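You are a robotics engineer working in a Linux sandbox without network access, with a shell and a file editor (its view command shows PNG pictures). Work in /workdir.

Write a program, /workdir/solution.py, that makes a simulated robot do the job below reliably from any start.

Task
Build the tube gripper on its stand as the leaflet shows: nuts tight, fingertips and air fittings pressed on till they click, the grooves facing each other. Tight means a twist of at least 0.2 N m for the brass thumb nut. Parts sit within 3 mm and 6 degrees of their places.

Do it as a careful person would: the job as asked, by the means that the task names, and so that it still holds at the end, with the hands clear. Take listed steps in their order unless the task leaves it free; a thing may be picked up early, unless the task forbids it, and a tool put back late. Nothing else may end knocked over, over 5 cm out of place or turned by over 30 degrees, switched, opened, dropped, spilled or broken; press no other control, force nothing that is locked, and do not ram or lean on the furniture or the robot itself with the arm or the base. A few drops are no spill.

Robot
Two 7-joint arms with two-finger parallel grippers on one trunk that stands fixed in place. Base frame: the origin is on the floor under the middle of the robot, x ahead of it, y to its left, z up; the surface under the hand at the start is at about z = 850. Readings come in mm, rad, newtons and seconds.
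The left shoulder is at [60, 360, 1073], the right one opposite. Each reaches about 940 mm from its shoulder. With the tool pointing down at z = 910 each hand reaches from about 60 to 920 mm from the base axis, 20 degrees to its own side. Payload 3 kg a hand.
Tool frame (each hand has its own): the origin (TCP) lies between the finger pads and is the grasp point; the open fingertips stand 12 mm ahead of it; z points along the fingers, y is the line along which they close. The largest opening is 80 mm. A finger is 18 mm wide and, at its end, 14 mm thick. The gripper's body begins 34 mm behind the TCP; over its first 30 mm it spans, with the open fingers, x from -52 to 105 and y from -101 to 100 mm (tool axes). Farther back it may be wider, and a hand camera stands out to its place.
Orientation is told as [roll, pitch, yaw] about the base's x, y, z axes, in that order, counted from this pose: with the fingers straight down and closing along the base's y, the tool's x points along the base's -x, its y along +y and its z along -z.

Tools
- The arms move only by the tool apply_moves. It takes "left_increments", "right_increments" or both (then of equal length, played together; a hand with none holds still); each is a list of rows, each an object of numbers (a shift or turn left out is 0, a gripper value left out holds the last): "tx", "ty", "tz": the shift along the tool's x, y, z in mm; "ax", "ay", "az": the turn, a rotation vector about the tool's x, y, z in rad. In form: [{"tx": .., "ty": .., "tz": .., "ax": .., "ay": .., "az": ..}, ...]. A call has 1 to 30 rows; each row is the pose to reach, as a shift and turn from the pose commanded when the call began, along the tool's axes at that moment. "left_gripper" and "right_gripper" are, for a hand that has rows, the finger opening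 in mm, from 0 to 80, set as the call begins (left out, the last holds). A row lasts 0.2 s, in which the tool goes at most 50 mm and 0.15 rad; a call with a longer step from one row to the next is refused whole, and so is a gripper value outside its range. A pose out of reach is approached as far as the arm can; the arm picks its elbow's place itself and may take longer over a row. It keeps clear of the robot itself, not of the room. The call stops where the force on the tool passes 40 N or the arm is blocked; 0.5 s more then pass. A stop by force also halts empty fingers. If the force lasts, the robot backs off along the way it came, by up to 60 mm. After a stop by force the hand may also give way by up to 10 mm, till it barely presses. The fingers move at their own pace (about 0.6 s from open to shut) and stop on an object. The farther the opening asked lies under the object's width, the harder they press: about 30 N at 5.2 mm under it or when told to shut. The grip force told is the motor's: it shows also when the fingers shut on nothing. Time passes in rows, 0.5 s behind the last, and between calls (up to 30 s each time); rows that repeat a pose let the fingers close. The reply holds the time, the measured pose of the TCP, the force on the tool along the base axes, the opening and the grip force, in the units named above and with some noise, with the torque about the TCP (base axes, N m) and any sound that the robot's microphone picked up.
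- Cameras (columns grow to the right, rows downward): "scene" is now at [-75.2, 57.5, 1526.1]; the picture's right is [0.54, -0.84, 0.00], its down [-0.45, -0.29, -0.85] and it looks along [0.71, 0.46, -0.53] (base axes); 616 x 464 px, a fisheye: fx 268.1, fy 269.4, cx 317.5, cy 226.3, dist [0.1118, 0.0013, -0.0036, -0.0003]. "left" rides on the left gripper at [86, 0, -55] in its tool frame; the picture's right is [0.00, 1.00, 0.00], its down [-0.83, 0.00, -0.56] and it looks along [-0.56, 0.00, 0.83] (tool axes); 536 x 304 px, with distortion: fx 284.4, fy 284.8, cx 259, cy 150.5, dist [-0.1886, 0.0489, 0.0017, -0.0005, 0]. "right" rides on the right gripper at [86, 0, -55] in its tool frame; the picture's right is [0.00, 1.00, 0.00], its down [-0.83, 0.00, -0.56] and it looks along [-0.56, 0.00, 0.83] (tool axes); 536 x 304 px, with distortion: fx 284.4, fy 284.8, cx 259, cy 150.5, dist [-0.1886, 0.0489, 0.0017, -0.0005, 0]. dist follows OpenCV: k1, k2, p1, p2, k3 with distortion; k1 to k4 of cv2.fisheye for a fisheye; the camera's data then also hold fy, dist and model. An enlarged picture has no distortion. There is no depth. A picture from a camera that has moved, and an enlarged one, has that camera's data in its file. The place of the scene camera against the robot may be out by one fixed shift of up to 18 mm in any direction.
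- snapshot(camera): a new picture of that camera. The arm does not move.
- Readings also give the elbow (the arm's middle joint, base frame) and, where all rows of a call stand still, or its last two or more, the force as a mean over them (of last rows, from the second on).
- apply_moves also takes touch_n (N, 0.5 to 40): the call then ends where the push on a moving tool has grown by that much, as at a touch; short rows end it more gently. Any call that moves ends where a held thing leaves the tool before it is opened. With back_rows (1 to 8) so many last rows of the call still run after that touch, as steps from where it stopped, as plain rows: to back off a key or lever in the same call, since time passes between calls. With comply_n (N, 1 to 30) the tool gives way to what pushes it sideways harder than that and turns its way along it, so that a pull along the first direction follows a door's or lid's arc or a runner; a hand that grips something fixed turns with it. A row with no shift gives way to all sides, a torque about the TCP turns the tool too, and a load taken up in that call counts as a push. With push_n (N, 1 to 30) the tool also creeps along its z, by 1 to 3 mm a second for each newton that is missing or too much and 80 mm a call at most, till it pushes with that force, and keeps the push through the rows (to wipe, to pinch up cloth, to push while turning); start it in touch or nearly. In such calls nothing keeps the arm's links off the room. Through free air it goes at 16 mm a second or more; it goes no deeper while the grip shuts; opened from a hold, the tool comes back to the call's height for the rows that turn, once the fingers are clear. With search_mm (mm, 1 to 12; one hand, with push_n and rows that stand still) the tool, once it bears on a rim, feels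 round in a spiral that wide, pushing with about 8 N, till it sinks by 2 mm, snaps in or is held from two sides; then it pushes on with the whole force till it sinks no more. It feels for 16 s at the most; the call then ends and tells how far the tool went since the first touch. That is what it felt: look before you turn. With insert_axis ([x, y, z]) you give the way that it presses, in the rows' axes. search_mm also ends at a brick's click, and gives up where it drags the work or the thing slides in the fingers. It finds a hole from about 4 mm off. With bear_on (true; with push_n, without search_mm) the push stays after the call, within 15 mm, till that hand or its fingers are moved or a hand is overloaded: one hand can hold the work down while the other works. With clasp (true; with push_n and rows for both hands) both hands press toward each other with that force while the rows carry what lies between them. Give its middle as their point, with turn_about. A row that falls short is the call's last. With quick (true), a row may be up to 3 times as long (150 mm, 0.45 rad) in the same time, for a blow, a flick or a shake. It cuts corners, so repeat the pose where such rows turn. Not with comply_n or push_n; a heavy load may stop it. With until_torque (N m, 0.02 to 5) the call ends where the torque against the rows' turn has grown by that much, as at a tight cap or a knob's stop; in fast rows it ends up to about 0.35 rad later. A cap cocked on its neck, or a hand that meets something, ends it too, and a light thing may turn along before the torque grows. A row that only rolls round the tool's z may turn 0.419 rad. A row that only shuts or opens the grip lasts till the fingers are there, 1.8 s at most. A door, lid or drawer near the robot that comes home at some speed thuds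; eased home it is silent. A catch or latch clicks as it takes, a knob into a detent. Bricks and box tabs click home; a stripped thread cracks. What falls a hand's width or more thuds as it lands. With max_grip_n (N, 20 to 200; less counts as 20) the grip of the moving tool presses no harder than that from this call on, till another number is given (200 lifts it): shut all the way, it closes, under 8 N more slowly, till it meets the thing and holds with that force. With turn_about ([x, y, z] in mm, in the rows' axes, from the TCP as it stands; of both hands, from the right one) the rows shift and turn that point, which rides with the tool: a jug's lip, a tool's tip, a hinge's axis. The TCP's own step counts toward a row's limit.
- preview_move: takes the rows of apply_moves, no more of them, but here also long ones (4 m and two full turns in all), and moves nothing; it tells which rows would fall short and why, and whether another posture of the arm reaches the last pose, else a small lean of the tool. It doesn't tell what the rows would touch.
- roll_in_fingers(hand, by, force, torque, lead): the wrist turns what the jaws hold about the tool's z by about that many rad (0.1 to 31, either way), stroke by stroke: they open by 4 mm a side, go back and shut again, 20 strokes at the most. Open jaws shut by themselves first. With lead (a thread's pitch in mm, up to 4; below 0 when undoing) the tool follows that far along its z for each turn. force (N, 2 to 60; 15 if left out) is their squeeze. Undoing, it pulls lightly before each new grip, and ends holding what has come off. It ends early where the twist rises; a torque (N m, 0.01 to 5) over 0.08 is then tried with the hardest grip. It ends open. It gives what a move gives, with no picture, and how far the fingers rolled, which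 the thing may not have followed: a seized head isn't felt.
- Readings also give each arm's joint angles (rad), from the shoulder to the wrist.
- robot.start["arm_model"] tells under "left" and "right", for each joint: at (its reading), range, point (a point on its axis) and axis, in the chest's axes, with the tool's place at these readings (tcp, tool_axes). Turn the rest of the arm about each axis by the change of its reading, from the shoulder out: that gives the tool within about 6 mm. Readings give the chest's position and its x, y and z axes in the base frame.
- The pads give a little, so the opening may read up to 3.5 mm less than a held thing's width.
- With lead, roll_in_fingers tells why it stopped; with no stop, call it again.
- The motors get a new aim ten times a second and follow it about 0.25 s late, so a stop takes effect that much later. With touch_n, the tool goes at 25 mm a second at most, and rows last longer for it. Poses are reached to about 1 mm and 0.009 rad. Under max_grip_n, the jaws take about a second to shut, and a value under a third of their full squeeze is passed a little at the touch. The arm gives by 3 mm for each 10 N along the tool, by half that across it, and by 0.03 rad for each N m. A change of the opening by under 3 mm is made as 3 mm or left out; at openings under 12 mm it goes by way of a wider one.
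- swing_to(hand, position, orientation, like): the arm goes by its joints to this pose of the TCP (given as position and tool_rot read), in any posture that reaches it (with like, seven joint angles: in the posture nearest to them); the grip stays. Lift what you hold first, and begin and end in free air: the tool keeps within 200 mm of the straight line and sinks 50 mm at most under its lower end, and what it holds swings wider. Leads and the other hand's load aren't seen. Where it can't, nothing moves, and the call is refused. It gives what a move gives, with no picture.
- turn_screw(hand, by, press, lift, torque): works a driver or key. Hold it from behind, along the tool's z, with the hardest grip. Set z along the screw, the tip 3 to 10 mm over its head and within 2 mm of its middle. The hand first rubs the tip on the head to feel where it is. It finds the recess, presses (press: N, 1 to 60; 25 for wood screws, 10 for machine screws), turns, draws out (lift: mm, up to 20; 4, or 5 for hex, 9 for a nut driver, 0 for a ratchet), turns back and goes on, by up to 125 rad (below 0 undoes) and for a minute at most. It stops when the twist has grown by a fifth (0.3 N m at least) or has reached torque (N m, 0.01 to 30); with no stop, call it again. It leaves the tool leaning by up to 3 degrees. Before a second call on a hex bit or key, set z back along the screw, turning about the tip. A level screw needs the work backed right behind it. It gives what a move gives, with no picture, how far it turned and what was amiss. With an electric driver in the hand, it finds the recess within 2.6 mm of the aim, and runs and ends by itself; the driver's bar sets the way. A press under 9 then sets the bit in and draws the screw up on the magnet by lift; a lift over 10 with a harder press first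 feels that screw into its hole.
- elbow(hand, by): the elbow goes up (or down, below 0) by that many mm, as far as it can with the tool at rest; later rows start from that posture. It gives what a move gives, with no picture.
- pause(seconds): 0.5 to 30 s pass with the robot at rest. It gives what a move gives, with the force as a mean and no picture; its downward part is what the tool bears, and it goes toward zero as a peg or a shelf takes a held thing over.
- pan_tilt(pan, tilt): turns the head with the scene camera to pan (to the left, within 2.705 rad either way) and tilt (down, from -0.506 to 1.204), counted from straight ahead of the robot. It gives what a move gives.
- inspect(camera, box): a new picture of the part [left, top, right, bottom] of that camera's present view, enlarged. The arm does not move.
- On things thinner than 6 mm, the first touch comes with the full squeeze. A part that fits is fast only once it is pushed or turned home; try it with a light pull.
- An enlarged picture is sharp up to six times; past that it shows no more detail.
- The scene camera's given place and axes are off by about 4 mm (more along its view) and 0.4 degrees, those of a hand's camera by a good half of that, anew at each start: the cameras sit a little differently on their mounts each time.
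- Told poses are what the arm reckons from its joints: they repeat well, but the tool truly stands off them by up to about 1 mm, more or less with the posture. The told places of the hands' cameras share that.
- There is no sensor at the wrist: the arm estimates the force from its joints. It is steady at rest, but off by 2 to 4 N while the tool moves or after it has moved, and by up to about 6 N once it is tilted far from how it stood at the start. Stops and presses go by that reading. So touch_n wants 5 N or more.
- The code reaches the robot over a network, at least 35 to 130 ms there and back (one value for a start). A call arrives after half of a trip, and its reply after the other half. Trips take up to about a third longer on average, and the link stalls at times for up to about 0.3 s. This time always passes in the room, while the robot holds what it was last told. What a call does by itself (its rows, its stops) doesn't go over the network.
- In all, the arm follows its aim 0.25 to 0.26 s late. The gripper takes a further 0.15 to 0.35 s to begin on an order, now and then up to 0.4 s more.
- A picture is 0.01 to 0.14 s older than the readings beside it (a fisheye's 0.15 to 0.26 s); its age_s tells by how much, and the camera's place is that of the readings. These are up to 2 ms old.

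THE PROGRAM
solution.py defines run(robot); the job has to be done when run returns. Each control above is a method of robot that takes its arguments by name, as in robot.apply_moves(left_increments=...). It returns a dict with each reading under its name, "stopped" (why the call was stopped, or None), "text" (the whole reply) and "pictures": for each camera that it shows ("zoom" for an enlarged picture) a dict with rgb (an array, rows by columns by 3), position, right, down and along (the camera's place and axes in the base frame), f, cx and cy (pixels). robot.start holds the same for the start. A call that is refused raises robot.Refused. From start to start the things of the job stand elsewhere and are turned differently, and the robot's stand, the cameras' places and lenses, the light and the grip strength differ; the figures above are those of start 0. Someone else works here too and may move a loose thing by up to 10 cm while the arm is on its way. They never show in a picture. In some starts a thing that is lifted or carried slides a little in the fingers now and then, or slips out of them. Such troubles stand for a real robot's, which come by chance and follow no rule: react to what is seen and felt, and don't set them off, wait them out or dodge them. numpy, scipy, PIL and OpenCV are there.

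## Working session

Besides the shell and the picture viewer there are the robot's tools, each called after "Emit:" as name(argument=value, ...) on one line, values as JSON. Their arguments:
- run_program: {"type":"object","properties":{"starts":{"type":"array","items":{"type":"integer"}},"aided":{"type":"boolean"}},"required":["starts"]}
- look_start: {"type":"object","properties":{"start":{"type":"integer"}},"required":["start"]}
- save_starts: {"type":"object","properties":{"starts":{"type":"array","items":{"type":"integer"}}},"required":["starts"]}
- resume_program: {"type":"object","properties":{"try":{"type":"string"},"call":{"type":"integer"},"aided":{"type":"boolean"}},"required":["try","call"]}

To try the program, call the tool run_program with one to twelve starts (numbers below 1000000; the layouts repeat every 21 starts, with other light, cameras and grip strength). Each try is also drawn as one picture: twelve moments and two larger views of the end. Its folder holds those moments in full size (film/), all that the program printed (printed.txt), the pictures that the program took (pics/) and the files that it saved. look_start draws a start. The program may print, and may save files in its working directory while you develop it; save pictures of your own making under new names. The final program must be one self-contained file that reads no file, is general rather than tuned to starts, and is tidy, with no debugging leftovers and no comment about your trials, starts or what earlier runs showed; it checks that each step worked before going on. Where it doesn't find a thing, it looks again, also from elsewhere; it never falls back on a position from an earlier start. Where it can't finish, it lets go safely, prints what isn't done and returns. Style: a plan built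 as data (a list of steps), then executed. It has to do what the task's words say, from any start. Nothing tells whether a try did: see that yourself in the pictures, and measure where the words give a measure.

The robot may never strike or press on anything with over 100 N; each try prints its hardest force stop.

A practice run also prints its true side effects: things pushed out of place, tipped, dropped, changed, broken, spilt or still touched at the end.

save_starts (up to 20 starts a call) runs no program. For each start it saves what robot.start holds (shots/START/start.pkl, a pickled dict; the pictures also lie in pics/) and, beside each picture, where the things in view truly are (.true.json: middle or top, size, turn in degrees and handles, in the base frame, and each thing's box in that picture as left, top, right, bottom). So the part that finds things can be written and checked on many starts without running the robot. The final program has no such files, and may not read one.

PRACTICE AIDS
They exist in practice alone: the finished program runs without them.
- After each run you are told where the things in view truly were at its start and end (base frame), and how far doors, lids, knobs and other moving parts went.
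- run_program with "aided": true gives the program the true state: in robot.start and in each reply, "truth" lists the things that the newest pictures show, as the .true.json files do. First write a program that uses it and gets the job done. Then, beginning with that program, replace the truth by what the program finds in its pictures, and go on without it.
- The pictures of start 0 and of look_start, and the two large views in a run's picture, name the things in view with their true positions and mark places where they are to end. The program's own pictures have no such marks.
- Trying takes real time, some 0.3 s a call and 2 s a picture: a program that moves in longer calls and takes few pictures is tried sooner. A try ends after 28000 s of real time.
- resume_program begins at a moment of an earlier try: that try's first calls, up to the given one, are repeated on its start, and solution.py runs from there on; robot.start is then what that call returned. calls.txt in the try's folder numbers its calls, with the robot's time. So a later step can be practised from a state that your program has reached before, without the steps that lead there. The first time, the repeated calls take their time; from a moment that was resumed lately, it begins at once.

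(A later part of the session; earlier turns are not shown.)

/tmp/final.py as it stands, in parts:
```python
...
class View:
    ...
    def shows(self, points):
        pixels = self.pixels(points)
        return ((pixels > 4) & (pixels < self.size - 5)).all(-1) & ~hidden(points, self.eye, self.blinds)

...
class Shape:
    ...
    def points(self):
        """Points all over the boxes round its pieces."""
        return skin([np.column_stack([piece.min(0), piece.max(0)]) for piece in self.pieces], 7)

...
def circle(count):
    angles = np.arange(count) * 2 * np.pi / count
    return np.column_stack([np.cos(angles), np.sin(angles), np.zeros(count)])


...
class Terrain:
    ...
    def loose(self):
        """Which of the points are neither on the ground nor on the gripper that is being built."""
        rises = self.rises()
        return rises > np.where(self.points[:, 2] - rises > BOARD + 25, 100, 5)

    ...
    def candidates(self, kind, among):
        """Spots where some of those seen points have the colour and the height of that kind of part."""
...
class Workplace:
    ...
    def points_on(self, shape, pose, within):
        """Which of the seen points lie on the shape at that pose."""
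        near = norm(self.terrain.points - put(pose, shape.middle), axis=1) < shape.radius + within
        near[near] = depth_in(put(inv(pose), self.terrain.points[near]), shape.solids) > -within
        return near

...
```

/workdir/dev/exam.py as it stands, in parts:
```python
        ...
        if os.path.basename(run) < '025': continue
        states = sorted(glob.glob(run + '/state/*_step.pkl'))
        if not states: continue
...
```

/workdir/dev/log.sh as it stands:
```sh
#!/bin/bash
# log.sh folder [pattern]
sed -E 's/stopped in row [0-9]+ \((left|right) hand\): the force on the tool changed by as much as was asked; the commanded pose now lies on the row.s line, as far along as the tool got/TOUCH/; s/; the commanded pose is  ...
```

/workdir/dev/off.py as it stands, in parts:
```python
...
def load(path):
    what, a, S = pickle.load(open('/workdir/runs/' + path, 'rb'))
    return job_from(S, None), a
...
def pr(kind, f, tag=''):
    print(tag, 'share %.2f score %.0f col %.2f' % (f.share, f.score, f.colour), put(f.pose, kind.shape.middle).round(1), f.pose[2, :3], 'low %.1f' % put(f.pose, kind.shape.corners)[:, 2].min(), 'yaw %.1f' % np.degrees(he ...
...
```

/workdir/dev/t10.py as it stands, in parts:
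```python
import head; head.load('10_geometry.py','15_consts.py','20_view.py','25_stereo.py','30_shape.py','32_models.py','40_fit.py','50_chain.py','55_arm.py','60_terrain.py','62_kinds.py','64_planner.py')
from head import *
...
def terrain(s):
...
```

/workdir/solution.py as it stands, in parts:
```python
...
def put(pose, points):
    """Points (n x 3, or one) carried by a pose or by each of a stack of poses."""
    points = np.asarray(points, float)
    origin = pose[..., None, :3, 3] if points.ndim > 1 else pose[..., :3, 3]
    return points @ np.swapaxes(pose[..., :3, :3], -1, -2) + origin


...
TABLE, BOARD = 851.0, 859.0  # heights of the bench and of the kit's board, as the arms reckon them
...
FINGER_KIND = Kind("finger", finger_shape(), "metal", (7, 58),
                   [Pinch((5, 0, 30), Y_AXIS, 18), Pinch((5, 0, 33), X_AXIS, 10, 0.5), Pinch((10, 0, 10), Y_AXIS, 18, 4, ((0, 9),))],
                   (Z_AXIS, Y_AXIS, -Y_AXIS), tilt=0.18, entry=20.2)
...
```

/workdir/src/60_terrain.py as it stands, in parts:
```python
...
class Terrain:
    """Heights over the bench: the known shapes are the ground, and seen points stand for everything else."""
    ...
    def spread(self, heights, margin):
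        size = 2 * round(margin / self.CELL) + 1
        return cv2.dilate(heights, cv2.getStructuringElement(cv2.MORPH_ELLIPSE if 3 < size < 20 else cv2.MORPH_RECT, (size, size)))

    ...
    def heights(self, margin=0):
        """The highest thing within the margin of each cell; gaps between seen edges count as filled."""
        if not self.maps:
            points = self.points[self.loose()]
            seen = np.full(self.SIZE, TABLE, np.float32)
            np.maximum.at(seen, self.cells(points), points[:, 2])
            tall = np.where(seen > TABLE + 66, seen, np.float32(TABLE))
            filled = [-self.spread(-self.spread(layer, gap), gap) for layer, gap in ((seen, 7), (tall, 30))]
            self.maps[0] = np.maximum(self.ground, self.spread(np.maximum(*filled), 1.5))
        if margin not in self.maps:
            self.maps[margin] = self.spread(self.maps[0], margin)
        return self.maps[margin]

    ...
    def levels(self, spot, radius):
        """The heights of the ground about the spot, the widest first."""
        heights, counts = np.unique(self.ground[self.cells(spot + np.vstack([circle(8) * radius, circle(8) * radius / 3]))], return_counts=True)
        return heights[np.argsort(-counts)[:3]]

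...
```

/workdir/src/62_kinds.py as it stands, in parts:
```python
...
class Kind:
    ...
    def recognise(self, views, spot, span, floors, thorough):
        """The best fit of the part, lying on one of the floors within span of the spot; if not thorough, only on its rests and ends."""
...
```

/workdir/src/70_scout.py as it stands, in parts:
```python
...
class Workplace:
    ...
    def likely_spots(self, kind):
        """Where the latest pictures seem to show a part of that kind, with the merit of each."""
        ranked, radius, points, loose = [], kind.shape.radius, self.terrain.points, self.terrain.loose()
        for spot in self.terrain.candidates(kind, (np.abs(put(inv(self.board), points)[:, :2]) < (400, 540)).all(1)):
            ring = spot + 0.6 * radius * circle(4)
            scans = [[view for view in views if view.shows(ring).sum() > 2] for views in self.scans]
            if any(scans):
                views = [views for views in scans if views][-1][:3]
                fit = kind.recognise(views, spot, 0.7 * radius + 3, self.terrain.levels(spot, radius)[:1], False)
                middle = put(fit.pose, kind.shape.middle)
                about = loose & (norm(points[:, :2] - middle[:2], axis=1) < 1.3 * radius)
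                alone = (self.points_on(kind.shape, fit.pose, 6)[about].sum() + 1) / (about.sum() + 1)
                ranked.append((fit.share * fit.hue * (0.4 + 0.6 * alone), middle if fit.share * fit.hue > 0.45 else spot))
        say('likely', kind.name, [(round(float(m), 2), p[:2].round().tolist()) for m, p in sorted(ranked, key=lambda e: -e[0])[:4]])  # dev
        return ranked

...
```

```bash
cd /workdir; dev/e.sh <<'EOF'
sub('60_terrain.py', '''        """The highest thing within the margin of each cell; gaps between seen edges count as filled."""''', '''        """The highest thing within the margin of each cell; gaps between seen edges count as filled, and so does all behind a big thing."""''')
sub('60_terrain.py', '''            self.maps[0] = np.maximum(self.ground, self.spread(np.maximum(*filled), 1.5))
''', '''            behind = np.maximum.accumulate(np.where(filled[1] > TABLE + 100, filled[1], np.float32(TABLE)))
            filled.append(self.spread(-self.spread(-behind, 30), 30))
            self.maps[0] = np.maximum(self.ground, self.spread(np.max(filled, 0), 1.5))
''')
sub('70_scout.py', "self.terrain.levels(spot, radius)[:1], False)", "self.terrain.levels(spot, radius)[:2], False)")
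sub('70_scout.py', '''                ranked.append((fit.share * fit.hue * (0.4 + 0.6 * alone), middle''', '''                off_board = norm(np.maximum(np.abs(put(inv(self.board), spot)[:2]) - (200, 400), 0))
                ranked.append((fit.share * fit.hue * (0.4 + 0.6 * alone) / (1 + off_board / 200), middle''')
EOF
cp solution.py /tmp/old_solution.py; python build.py; cd dev; cat > t46.py <<'EOF'
from off import *
import glob,time
old={}; exec(compile('OFFLINE=True\n'+open('/tmp/old_solution.py').read(),'old','exec'),old)
def maps(job):
    t=job.terrain; t.maps={}; new=t.heights().copy(); t.maps={}; o=old['Terrain'].heights(t).copy(); t.maps={}
    return o,new
job,a=load('037_start91/state/0273_step.pkl')
o,n=maps(job)
cv2.imwrite('/tmp/hm.png',np.vstack([cv2.applyColorMap(np.uint8(np.clip((m-851)*1.2,0,255))[::-1,::-1],cv2.COLORMAP_TURBO) for m in (o,n)])[::2,::2])
t=time.time(); job.likely_spots(FINGER_KIND); print(time.time()-t)
for d in sorted(glob.glob('/workdir/runs/03[267]_*')):
    out=[]
    for p in sorted(glob.glob(d+'/state/*_step.pkl'))[::6]:
        job,a=load(p[len('/workdir/runs/'):]); o,n=maps(job)
        ij=np.argwhere(n>o+1); xy=ij*1.5+Terrain.CORNER; loc=put(inv(job.board),np.column_stack([xy,np.zeros(len(xy))]))
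        m=(loc[:,0]<170)&(np.abs(loc[:,1])<400)
        out.append((int(m.sum()), loc[m,:2].min(0).round().tolist(), loc[m,:2].max(0).round().tolist()) if m.any() else 0)
    if any(out): print(d[-11:],out)
EOF
python t46.py
```

```text
1970 lines
   0     0s likely finger [(0.41, [701.0, -182.0]), (0.33, [968.0, 466.0]), (0.33, [584.0, 335.0]), (0.28, [1118.0, -241.0])]
9.246458053588867
```

View /tmp/hm.png

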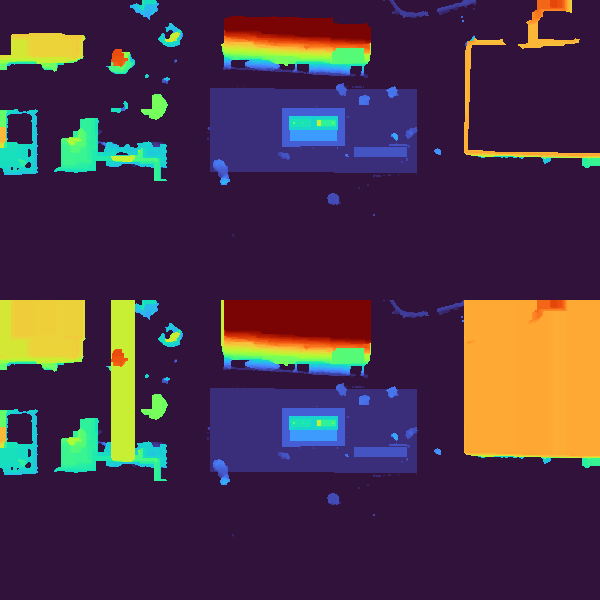

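```bash
cd /workdir/dev; cat > t47.py <<'EOF'
from off import *
job,a=load('037_start91/state/0273_step.pkl'); t=job.terrain; kind=FINGER_KIND; radius=kind.shape.radius
c=t.candidates(kind,(np.abs(put(inv(job.board), t.points)[:, :2]) < (400, 540)).all(1))
for spot in [s for s in c if norm(s[:2]-(582,334))<60]:
    ring = spot + 0.6 * radius * circle(4)
    views=[v for v in [[view for view in views if view.shows(ring).sum() > 2] for views in job.scans] if v][-1][:3]
    print(spot,len(views),t.levels(spot,radius))
    fit = kind.recognise(views, spot, 0.7 * radius + 3, t.levels(spot, radius)[:2], False); pr(kind,fit)
    f2 = kind.recognise(views, spot, 0.7 * radius + 3, t.levels(spot, radius)[:2], True); pr(kind,f2)
    middle=put(fit.pose,kind.shape.middle); about = t.loose() & (norm(t.points[:, :2] - middle[:2], axis=1) < 1.3 * radius)
    print('alone',(job.points_on(kind.shape, fit.pose, 6)[about].sum() + 1) / (about.sum() + 1))
EOF
python t47.py; W=200 ../dev/log.sh 037_start91 | awk '$1>=447 && $1<=500' | grep examine | head -5
```

```text
[584.22 334.66 880.84] 2 [859.01 851.  ]
 share 0.38 score -8 col 1.00 [587.  336.1 889.8] [-0.06  0.1   0.99] low 860.3 yaw -154.2
 share 0.76 score 133 col 1.00 [582.  334.6 888.5] [ 0.35 -0.18  0.92] low 852.6 yaw 28.5
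alone 0.7721431052448767
 457 745s examine left finger 0.81 score 133 at [582.6 333.9 886.7] up [0.36 -0.18 0.92] low 850.8
 487 805s examine right finger 0.85 score 145 at [481.6 -110.2 877.4] up [-0. -0. 1.] low 850.3
```

Emit:
run_program(starts=[86,87,88,89,92,93,95,96,97,112])

```text
start 86: the program ran to its end; ended at 1458 s after 915 calls; force stops 0; side effects: none; picture: runs/038_start86/film.png
truly, at the start (base frame, mm): service stand middle [676.0, 143.0, 873.0], turned -93.0 degrees; gripper body middle [747.0, 385.0, 891.0], turned 73.0 degrees; gripper finger middle [607.0, 344.0, 885.0], turned 59.0 degrees; jaw sensor middle [547.0, 27.0, 879.0], turned -43.0 degrees; gripper finger middle [593.0, 281.0, 885.0], turned -31.0 degrees; jaw sensor middle [621.0, -252.0, 871.0], turned 56.0 degrees; grooved fingertip middle [684.0, -13.0, 869.0], turned 35.0 degrees; brass thumb nut middle [769.0, -47.0, 866.0], turned 77.0 degrees; air fitting middle [558.0, 109.0, 865.0], turned 161.0 degrees; grooved fingertip middle [641.0, -105.0, 869.0], turned 54.0 degrees; brass thumb nut middle [787.0, 146.0, 866.0], turned 4.0 degrees; air fitting middle [577.0, -174.0, 857.0], turned -107.0 degrees; gripper kit board middle [668.0, 143.0, 860.0], turned -93.0 degrees; blank tube middle [571.0, 576.0, 905.0], turned -90.0 degrees
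truly, at the end (base frame, mm): service stand middle [677.0, 143.0, 873.0], turned -93.0 degrees; gripper body middle [673.0, 144.0, 908.0], turned -93.0 degrees; gripper finger middle [687.0, 105.0, 949.0], turned -93.0 degrees; jaw sensor middle [650.0, 200.0, 900.0], turned -11.0 degrees; gripper finger middle [691.0, 182.0, 949.0], turned 88.0 degrees; jaw sensor middle [644.0, 91.0, 900.0], turned 142.0 degrees; grooved fingertip middle [688.0, 130.0, 975.0], turned -93.0 degrees; brass thumb nut middle [685.0, 85.0, 939.0], turned 68.0 degrees; air fitting middle [648.0, 163.0, 898.0], turned 170.0 degrees; grooved fingertip middle [690.0, 157.0, 975.0], turned 87.0 degrees; brass thumb nut middle [692.0, 201.0, 939.0], turned 87.0 degrees; air fitting middle [646.0, 127.0, 898.0], turned -86.0 degrees; blank tube middle [571.0, 576.0, 905.0], turned -90.0 degrees; sample tube middle [571.0, 628.0, 905.0], turned -90.0 degrees; glass test tube middle [597.0, 627.0, 905.0], turned -90.0 degrees; cream tube rack middle [585.0, 640.0, 881.0], turned -90.0 degrees
The gripper is built.

start 87: the program ran to its end; ended at 1615 s after 998 calls; force stops 0; side effects: none; picture: runs/038_start87/film.png
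truly, at the start (base frame, mm): service stand middle [683.0, 139.0, 873.0], turned -90.0 degrees; gripper body middle [719.0, 440.0, 891.0], turned 68.0 degrees; gripper finger middle [552.0, 356.0, 885.0], turned 88.0 degrees; jaw sensor middle [528.0, 87.0, 871.0], turned -98.0 degrees; gripper finger middle [564.0, 137.0, 885.0], turned -98.0 degrees; jaw sensor middle [518.0, 44.0, 871.0], turned -133.0 degrees; grooved fingertip middle [706.0, -125.0, 869.0], turned 99.0 degrees; brass thumb nut middle [797.0, 264.0, 866.0], turned -126.0 degrees; air fitting middle [715.0, -187.0, 857.0], turned -32.0 degrees; grooved fingertip middle [799.0, -53.0, 869.0], turned 74.0 degrees; brass thumb nut middle [662.0, -114.0, 866.0], turned 5.0 degrees; air fitting middle [624.0, -198.0, 857.0], turned 23.0 degrees; gripper kit board middle [675.0, 139.0, 860.0], turned -90.0 degrees
truly, at the end (base frame, mm): service stand middle [684.0, 139.0, 873.0], turned -90.0 degrees; gripper body middle [680.0, 139.0, 908.0], turned -90.0 degrees; gripper finger middle [696.0, 178.0, 949.0], turned 90.0 degrees; jaw sensor middle [655.0, 194.0, 900.0], turned -53.0 degrees; gripper finger middle [696.0, 101.0, 949.0], turned -91.0 degrees; jaw sensor middle [654.0, 85.0, 900.0], turned -110.0 degrees; grooved fingertip middle [697.0, 126.0, 975.0], turned -90.0 degrees; brass thumb nut middle [697.0, 197.0, 939.0], turned -175.0 degrees; air fitting middle [654.0, 158.0, 898.0], turned 177.0 degrees; grooved fingertip middle [696.0, 153.0, 975.0], turned 89.0 degrees; brass thumb nut middle [696.0, 81.0, 939.0], turned -11.0 degrees; air fitting middle [654.0, 122.0, 898.0], turned -119.0 degrees; cream tube rack middle [585.0, 690.0, 881.0], turned -90.0 degrees
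The gripper is built.

start 88: the program ran to its end; ended at 1610 s after 983 calls; force stops 0; side effects: none; picture: runs/038_start88/film.png
truly, at the start (base frame, mm): service stand middle [604.0, 52.0, 873.0], turned -91.0 degrees; gripper body middle [648.0, 242.0, 891.0], turned 69.0 degrees; gripper finger middle [528.0, 440.0, 877.0], turned 4.0 degrees; jaw sensor middle [517.0, 87.0, 879.0], turned -5.0 degrees; gripper finger middle [476.0, -67.0, 885.0], turned -78.0 degrees; jaw sensor middle [488.0, -163.0, 879.0], turned -118.0 degrees; grooved fingertip middle [638.0, -227.0, 869.0], turned 60.0 degrees; brass thumb nut middle [686.0, -215.0, 866.0], turned 178.0 degrees; air fitting middle [499.0, 43.0, 865.0], turned 73.0 degrees; grooved fingertip middle [642.0, -109.0, 869.0], turned 82.0 degrees; brass thumb nut middle [770.0, -215.0, 858.0], turned -44.0 degrees; air fitting middle [523.0, -329.0, 857.0], turned 92.0 degrees; gripper leaflet middle [887.0, 111.0, 983.0], turned -87.0 degrees; gripper kit board middle [596.0, 52.0, 860.0], turned -91.0 degrees; bottle cap middle [890.0, 485.0, 968.0], turned -105.0 degrees; conical flask middle [790.0, 500.0, 922.0], turned -90.0 degrees
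truly, at the end (base frame, mm): service stand middle [604.0, 52.0, 873.0], turned -91.0 degrees; gripper body middle [600.0, 52.0, 908.0], turned -90.0 degrees; gripper finger middle [616.0, 91.0, 949.0], turned 91.0 degrees; jaw sensor middle [574.0, 106.0, 900.0], turned 13.0 degrees; gripper finger middle [616.0, 13.0, 949.0], turned -91.0 degrees; jaw sensor middle [574.0, -2.0, 900.0], turned -34.0 degrees; grooved fingertip middle [616.0, 38.0, 975.0], turned -90.0 degrees; brass thumb nut middle [616.0, 110.0, 939.0], turned 175.0 degrees; air fitting middle [574.0, 70.0, 898.0], turned 142.0 degrees; grooved fingertip middle [617.0, 65.0, 975.0], turned 90.0 degrees; brass thumb nut middle [616.0, -6.0, 939.0], turned -51.0 degrees; air fitting middle [574.0, 34.0, 898.0], turned 82.0 degrees; cream tube rack middle [535.0, 590.0, 881.0], turned -90.0 degrees; lab beaker middle [680.0, 540.0, 897.0], turned -70.0 degrees
The gripper is built.

start 89: the program ran to its end; ended at 1479 s after 936 calls; force stops 0; side effects: none; picture: runs/038_start89/film.png
truly, at the start (base frame, mm): service stand middle [618.0, 60.0, 873.0], turned -90.0 degrees; gripper body middle [654.0, 308.0, 891.0], turned -61.0 degrees; gripper finger middle [513.0, 264.0, 885.0], turned 91.0 degrees; jaw sensor middle [500.0, -132.0, 879.0], turned -114.0 degrees; gripper finger middle [521.0, 162.0, 885.0], turned 118.0 degrees; jaw sensor middle [720.0, -232.0, 879.0], turned 144.0 degrees; grooved fingertip middle [727.0, 95.0, 869.0], turned -79.0 degrees; brass thumb nut middle [731.0, -13.0, 866.0], turned -135.0 degrees; air fitting middle [474.0, 32.0, 859.0], turned -162.0 degrees; grooved fingertip middle [668.0, -228.0, 869.0], turned -165.0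 degrees; brass thumb nut middle [668.0, -133.0, 866.0], turned -153.0 degrees; air fitting middle [588.0, 180.0, 865.0], turned 36.0 degrees; gripper kit board middle [610.0, 60.0, 860.0], turned -90.0 degrees; blank tube middle [521.0, 526.0, 905.0], turned -90.0 degrees; sample tube middle [521.0, 578.0, 905.0], turned -90.0 degrees
truly, at the end (base frame, mm): service stand middle [619.0, 60.0, 873.0], turned -90.0 degrees; gripper body middle [615.0, 61.0, 908.0], turned -91.0 degrees; gripper finger middle [630.0, 21.0, 949.0], turned -90.0 degrees; jaw sensor middle [589.0, 115.0, 900.0], turned -62.0 degrees; gripper finger middle [631.0, 99.0, 949.0], turned 91.0 degrees; jaw sensor middle [588.0, 7.0, 900.0], turned 159.0 degrees; grooved fingertip middle [631.0, 47.0, 975.0], turned -90.0 degrees; brass thumb nut middle [631.0, 118.0, 939.0], turned -147.0 degrees; air fitting middle [588.0, 43.0, 898.0], turned -167.0 degrees; grooved fingertip middle [631.0, 74.0, 975.0], turned 90.0 degrees; brass thumb nut middle [630.0, 2.0, 939.0], turned -160.0 degrees; air fitting middle [589.0, 79.0, 898.0], turned 139.0 degrees; blank tube middle [521.0, 526.0, 905.0], turned -90.0 degrees; sample tube middle [521.0, 578.0, 905.0], turned -90.0 degrees; glass test tube middle [547.0, 577.0, 905.0], turned -90.0 degrees; cream tube rack middle [535.0, 590.0, 881.0], turned -90.0 degrees
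The gripper is built.

start 92: the program ran to its end; ended at 1683 s after 1041 calls; force stops 0; side effects: none; picture: runs/038_start92/film.png
truly, at the start (base frame, mm): service stand middle [618.0, 210.0, 873.0], turned -90.0 degrees; gripper body middle [699.0, 487.0, 891.0], turned -96.0 degrees; gripper finger middle [501.0, 463.0, 885.0], turned 123.0 degrees; jaw sensor middle [575.0, 31.0, 879.0], turned -137.0 degrees; gripper finger middle [486.0, 328.0, 885.0], turned -93.0 degrees; jaw sensor middle [486.0, -29.0, 879.0], turned 17.0 degrees; grooved fingertip middle [770.0, 67.0, 861.0], turned 115.0 degrees; brass thumb nut middle [635.0, 373.0, 866.0], turned 129.0 degrees; air fitting middle [552.0, -140.0, 857.0], turned 22.0 degrees; grooved fingertip middle [754.0, -79.0, 859.0], turned 91.0 degrees; brass thumb nut middle [765.0, 252.0, 858.0], turned 16.0 degrees; air fitting middle [603.0, -96.0, 865.0], turned -17.0 degrees; gripper kit board middle [610.0, 210.0, 860.0], turned -90.0 degrees; gripper leaflet middle [902.0, 296.0, 983.0], turned -90.0 degrees
truly, at the end (base frame, mm): service stand middle [618.0, 210.0, 873.0], turned -90.0 degrees; gripper body middle [614.0, 210.0, 908.0], turned -90.0 degrees; gripper finger middle [630.0, 249.0, 949.0], turned 92.0 degrees; jaw sensor middle [588.0, 263.0, 900.0], turned -106.0 degrees; gripper finger middle [631.0, 171.0, 949.0], turned -89.0 degrees; grooved fingertip middle [630.0, 223.0, 975.0], turned 91.0 degrees; brass thumb nut middle [631.0, 152.0, 939.0], turned 87.0 degrees; air fitting middle [588.0, 191.0, 898.0], turned -138.0 degrees; grooved fingertip middle [630.0, 197.0, 975.0], turned -90.0 degrees; brass thumb nut middle [630.0, 268.0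, 939.0], turned -49.0 degrees; air fitting middle [588.0, 227.0, 898.0], turned 144.0 degrees; sample tube middle [521.0, 728.0, 905.0], turned -90.0 degrees; cream tube rack middle [535.0, 740.0, 881.0], turned -90.0 degrees
The gripper is built.

start 93: the program ran to its end; ended at 1833 s after 1115 calls; force stops 0; side effects: none; picture: runs/038_start93/film.png
truly, at the start (base frame, mm): service stand middle [663.0, 188.0, 873.0], turned -88.0 degrees; gripper body middle [692.0, 486.0, 891.0], turned -10.0 degrees; gripper finger middle [568.0, 551.0, 877.0], turned 145.0 degrees; jaw sensor middle [637.0, -36.0, 879.0], turned -111.0 degrees; gripper finger middle [539.0, 468.0, 885.0], turned 141.0 degrees; jaw sensor middle [614.0, -104.0, 879.0], turned -145.0 degrees; grooved fingertip middle [811.0, 45.0, 860.0], turned -27.0 degrees; brass thumb nut middle [780.0, -50.0, 866.0], turned -52.0 degrees; air fitting middle [528.0, -113.0, 857.0], turned 158.0 degrees; grooved fingertip middle [811.0, 94.0, 859.0], turned -178.0 degrees; brass thumb nut middle [654.0, 40.0, 866.0], turned 72.0 degrees; air fitting middle [554.0, 251.0, 865.0], turned -33.0 degrees; gripper kit board middle [655.0, 188.0, 860.0], turned -88.0 degrees
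truly, at the end (base frame, mm): service stand middle [663.0, 189.0, 873.0], turned -88.0 degrees; gripper body middle [659.0, 189.0, 908.0], turned -87.0 degrees; gripper finger middle [677.0, 150.0, 949.0], turned -87.0 degrees; jaw sensor middle [636.0, 133.0, 900.0], turned -72.0 degrees; gripper finger middle [674.0, 229.0, 949.0], turned 94.0 degrees; jaw sensor middle [630.0, 242.0, 900.0], turned -106.0 degrees; grooved fingertip middle [675.0, 203.0, 975.0], turned 93.0 degrees; brass thumb nut middle [673.0, 247.0, 939.0], turned -48.0 degrees; air fitting middle [634.0, 170.0, 898.0], turned 30.0 degrees; grooved fingertip middle [676.0, 176.0, 975.0], turned -88.0 degrees; brass thumb nut middle [678.0, 132.0, 939.0], turned 58.0 degrees; air fitting middle [633.0, 205.0, 898.0], turned 154.0 degrees; blank tube middle [571.0, 676.0, 905.0], turned -90.0 degrees
The gripper is built.

start 95: the program ran to its end; ended at 1624 s after 1002 calls; force stops 0; side effects: none; picture: runs/038_start95/film.png
truly, at the start (base frame, mm): service stand middle [668.0, 60.0, 873.0], turned -90.0 degrees; gripper body middle [686.0, 398.0, 889.0], turned -169.0 degrees; gripper finger middle [568.0, 57.0, 885.0], turned 3.0 degrees; jaw sensor middle [724.0, -290.0, 871.0], turned -44.0 degrees; gripper finger middle [564.0, 271.0, 885.0], turned -127.0 degrees; jaw sensor middle [553.0, 114.0, 879.0], turned -116.0 degrees; grooved fingertip middle [803.0, 81.0, 860.0], turned 76.0 degrees; brass thumb nut middle [732.0, -220.0, 866.0], turned -56.0 degrees; air fitting middle [514.0, -56.0, 857.0], turned 28.0 degrees; grooved fingertip middle [778.0, -61.0, 869.0], turned -63.0 degrees; brass thumb nut middle [823.0, -163.0, 858.0],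 turned -13.0 degrees; air fitting middle [627.0, -301.0, 857.0], turned 116.0 degrees; gripper kit board middle [660.0, 60.0, 860.0], turned -90.0 degrees; gripper leaflet middle [937.0, 104.0, 983.0], turned -86.0 degrees; lab beaker middle [730.0, 540.0, 897.0], turned -70.0 degrees; conical flask middle [840.0, 500.0, 922.0], turned -90.0 degrees
truly, at the end (base frame, mm): service stand middle [668.0, 60.0, 873.0], turned -90.0 degrees; gripper body middle [664.0, 59.0, 908.0], turned -90.0 degrees; gripper finger middle [680.0, 98.0, 949.0], turned 91.0 degrees; jaw sensor middle [637.0, 113.0, 900.0], turned 7.0 degrees; gripper finger middle [680.0, 20.0, 949.0], turned -88.0 degrees; jaw sensor middle [639.0, 5.0, 900.0], turned -151.0 degrees; grooved fingertip middle [680.0, 73.0, 975.0], turned 90.0 degrees; brass thumb nut middle [680.0, 118.0, 939.0], turned -68.0 degrees; air fitting middle [638.0, 41.0, 898.0], turned -137.0 degrees; grooved fingertip middle [680.0, 46.0, 975.0], turned -90.0 degrees; brass thumb nut middle [681.0, 2.0, 939.0], turned -34.0 degrees; air fitting middle [638.0, 77.0, 898.0], turned 146.0 degrees; cream tube rack middle [585.0, 590.0, 881.0], turned -90.0 degrees; lab beaker middle [730.0, 540.0, 897.0], turned -70.0 degrees
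The gripper is built.

start 96: the program ran to its end; ended at 1682 s after 1054 calls; force stops 0; side effects: none; picture: runs/038_start96/film.png
truly, at the start (base frame, mm): service stand middle [653.0, 45.0, 873.0], turned -90.0 degrees; gripper body middle [704.0, 247.0, 891.0], turned 16.0 degrees; gripper finger middle [551.0, 155.0, 885.0], turned 29.0 degrees; jaw sensor middle [550.0, -122.0, 879.0], turned -146.0 degrees; gripper finger middle [654.0, 428.0, 877.0], turned -143.0 degrees; jaw sensor middle [616.0, -204.0, 879.0], turned -57.0 degrees; grooved fingertip middle [784.0, -2.0, 860.0], turned 0.0 degrees; brass thumb nut middle [737.0, -202.0, 866.0], turned -107.0 degrees; air fitting middle [549.0, 216.0, 865.0], turned -46.0 degrees; grooved fingertip middle [741.0, 137.0, 869.0], turned -53.0 degrees; brass thumb nut middle [761.0, -155.0, 866.0], turned 15.0 degrees; air fitting middle [724.0, -262.0, 865.0], turned -52.0 degrees; blank tube middle [571.0, 526.0, 905.0], turned -90.0 degrees; sample tube middle [571.0, 578.0, 905.0], turned -90.0 degrees; glass test tube middle [597.0, 577.0, 905.0], turned -90.0 degrees; gripper kit board middle [645.0, 45.0, 860.0], turned -90.0 degrees
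truly, at the end (base frame, mm): service stand middle [653.0, 45.0, 873.0], turned -90.0 degrees; gripper body middle [649.0, 45.0, 908.0], turned -90.0 degrees; gripper finger middle [665.0, 84.0, 949.0], turned 91.0 degrees; jaw sensor middle [623.0, 99.0, 900.0], turned -102.0 degrees; gripper finger middle [665.0, 7.0, 949.0], turned -90.0 degrees; jaw sensor middle [623.0, -8.0, 900.0], turned -87.0 degrees; grooved fingertip middle [665.0, 59.0, 975.0], turned 90.0 degrees; brass thumb nut middle [665.0, -13.0, 939.0], turned -118.0 degrees; air fitting middle [623.0, 63.0, 898.0], turned 142.0 degrees; grooved fingertip middle [665.0, 32.0, 975.0], turned -90.0 degrees; brass thumb nut middle [665.0, 103.0, 939.0], turned 14.0 degrees; air fitting middle [623.0, 27.0, 898.0], turned -173.0 degrees; blank tube middle [571.0, 526.0, 905.0], turned -90.0 degrees; sample tube middle [571.0, 578.0, 905.0], turned -90.0 degrees; glass test tube middle [597.0, 577.0, 905.0], turned -90.0 degrees; cream tube rack middle [585.0, 590.0, 881.0], turned -90.0 degrees
The gripper is built.

start 97: the program ran to its end; ended at 2229 s after 1079 calls; force stops 0; side effects: none; picture: runs/038_start97/film.png
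truly, at the start (base frame, mm): service stand middle [674.0, 75.0, 873.0], turned -91.0 degrees; gripper body middle [748.0, 347.0, 891.0], turned 118.0 degrees; gripper finger middle [551.0, 220.0, 885.0], turned 147.0 degrees; jaw sensor middle [637.0, -199.0, 879.0], turned 139.0 degrees; gripper finger middle [629.0, 272.0, 885.0], turned 166.0 degrees; jaw sensor middle [516.0, -121.0, 871.0], turned -123.0 degrees; grooved fingertip middle [716.0, -142.0, 869.0], turned -32.0 degrees; brass thumb nut middle [789.0, 12.0, 866.0], turned -80.0 degrees; air fitting middle [513.0, 7.0, 857.0], turned 16.0 degrees; grooved fingertip middle [815.0, -78.0, 860.0], turned 62.0 degrees; brass thumb nut middle [807.0, 63.0, 863.0], turned 86.0 degrees; air fitting middle [549.0, -270.0, 857.0], turned -148.0 degrees; gripper kit board middle [666.0, 75.0, 860.0], turned -91.0 degrees; gripper leaflet middle [950.0, 117.0, 983.0], turned -91.0 degrees; blank tube middle [571.0, 526.0, 905.0], turned -90.0 degrees
truly, at the end (base frame, mm): service stand middle [674.0, 75.0, 873.0], turned -91.0 degrees; gripper body middle [671.0, 75.0, 908.0], turned -91.0 degrees; gripper finger middle [686.0, 35.0, 949.0], turned -90.0 degrees; jaw sensor middle [637.0, -200.0, 879.0], turned 139.0 degrees; gripper finger middle [576.0, -2.0, 886.0], turned 97.0 degrees; jaw sensor middle [516.0, -121.0, 871.0], turned -123.0 degrees; grooved fingertip middle [716.0, -142.0, 869.0], turned -32.0 degrees; brass thumb nut middle [789.0, 12.0, 866.0], turned -80.0 degrees; air fitting middle [513.0, 7.0, 857.0], turned 16.0 degrees; grooved fingertip middle [815.0, -78.0, 860.0], turned 62.0 degrees; brass thumb nut middle [431.0, 1.0, 863.0], turned 90.0 degrees; air fitting middle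 [549.0, -270.0, 857.0], turned -148.0 degrees; blank tube middle [571.0, 526.0, 905.0], turned -90.0 degrees; sample tube middle [571.0, 578.0, 905.0], turned -90.0 degrees; glass test tube middle [597.0, 577.0, 905.0], turned -90.0 degrees; cream tube rack middle [585.0, 590.0, 881.0], turned -90.0 degrees
Stopped: could not fit the finger
Not done: left finger, right thumb nut, left thumb nut, right fingertip, left fingertip, right air fitting, left air fitting, right jaw sensor, left jaw sensor

start 112: the program ran to its end; ended at 1307 s after 631 calls; force stops 0; side effects: none; picture: runs/038_start112/film.png
truly, at the start (base frame, mm): service stand middle [718.0, 60.0, 873.0], turned -90.0 degrees; gripper body middle [793.0, 365.0, 891.0], turned -79.0 degrees; gripper finger middle [552.0, 174.0, 859.0], turned 86.0 degrees; jaw sensor middle [689.0, -184.0, 879.0], turned -14.0 degrees; gripper finger middle [582.0, 334.0, 886.0], turned 29.0 degrees; jaw sensor middle [643.0, -313.0, 871.0], turned -155.0 degrees; grooved fingertip middle [823.0, -177.0, 869.0], turned 25.0 degrees; brass thumb nut middle [817.0, 90.0, 866.0], turned 1.0 degrees; air fitting middle [632.0, 147.0, 865.0], turned -20.0 degrees; grooved fingertip middle [799.0, -94.0, 869.0], turned 85.0 degrees; brass thumb nut middle [832.0, -25.0, 866.0], turned -50.0 degrees; air fitting middle [705.0, -236.0, 865.0], turned 45.0 degrees; gripper kit board middle [710.0, 60.0, 860.0], turned -90.0 degrees; blank tube middle [621.0, 526.0, 905.0], turned -90.0 degrees; gripper leaflet middle [975.0, 108.0, 983.0], turned -93.0 degrees
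truly, at the end (base frame, mm): service stand middle [718.0, 60.0, 873.0], turned -90.0 degrees; gripper body middle [714.0, 59.0, 908.0], turned -89.0 degrees; gripper finger middle [731.0, 21.0, 949.0], turned -89.0 degrees; jaw sensor middle [689.0, -184.0, 879.0], turned -14.0 degrees; gripper finger middle [582.0, 334.0, 886.0], turned 29.0 degrees; jaw sensor middle [643.0, -313.0, 871.0], turned -155.0 degrees; grooved fingertip middle [823.0, -177.0, 869.0], turned 25.0 degrees; brass thumb nut middle [817.0, 90.0, 866.0], turned 1.0 degrees; air fitting middle [632.0, 147.0, 865.0], turned -20.0 degrees; grooved fingertip middle [799.0, -94.0, 869.0], turned 85.0 degrees; brass thumb nut middle [832.0, -25.0, 866.0], turned -50.0 degrees; air fitting middle [705.0, -236.0, 865.0], turned 45.0 degrees; cream tube rack middle [635.0, 590.0, 881.0], turned -90.0 degrees
Stopped: found no finger that a hand could take
Not done: left finger, right thumb nut, left thumb nut, right fingertip, left fingertip, right air fitting, left air fitting, right jaw sensor, left jaw sensor
```

```bash
cd /workdir; ls runs | tail -15; wc -l src/*.py; cat dev/log.sh; cat dev/odd.sh
```

```text
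037_start84
037_start85
037_start90
037_start91
037_start94
038_start112
038_start86
038_start87
038_start88
038_start89
038_start92
038_start93
038_start95
038_start96
038_start97
   18 src/00_head.py
   74 src/10_geometry.py
   12 src/15_consts.py
   69 src/20_view.py
   48 src/25_stereo.py
  107 src/30_shape.py
  107 src/32_models.py
  133 src/40_fit.py
   61 src/50_chain.py
  124 src/55_arm.py
  126 src/60_terrain.py
  126 src/62_kinds.py
  150 src/64_planner.py
  284 src/70_scout.py
  426 src/80_job.py
 1865 total
#!/bin/bash
# log.sh folder [pattern]
sed -E 's/stopped in row [0-9]+ \((left|right) hand\): the force on the tool changed by as much as was asked; the commanded pose now lies on the row.s line, as far along as the tool got/TOUCH/; s/; the commanded pose is now the measured one//; s/ +/ /g; s/service stand //; s/col 1.00 //; s/share //; s/\[ /[/g' /workdir/runs/$1/log.txt /workdir/runs/$1/printed.txt | grep -E "${2:-.}" | cut -c1-${W:-170}
#!/bin/bash
for d in /workdir/runs/$1_start*; do n=$(basename $d); echo "## $n"; W=${W:-130} /workdir/dev/log.sh $n "ASTRAY|UNSURE|PUT BACK|HOP|by way|NO MOVE|BLOCKED|thud|survey|FAILED|Stopped|no viewp|blocked|hardest|dragged|crack" | awk '!/survey/ || c++' | head -${N:-25}; done
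```

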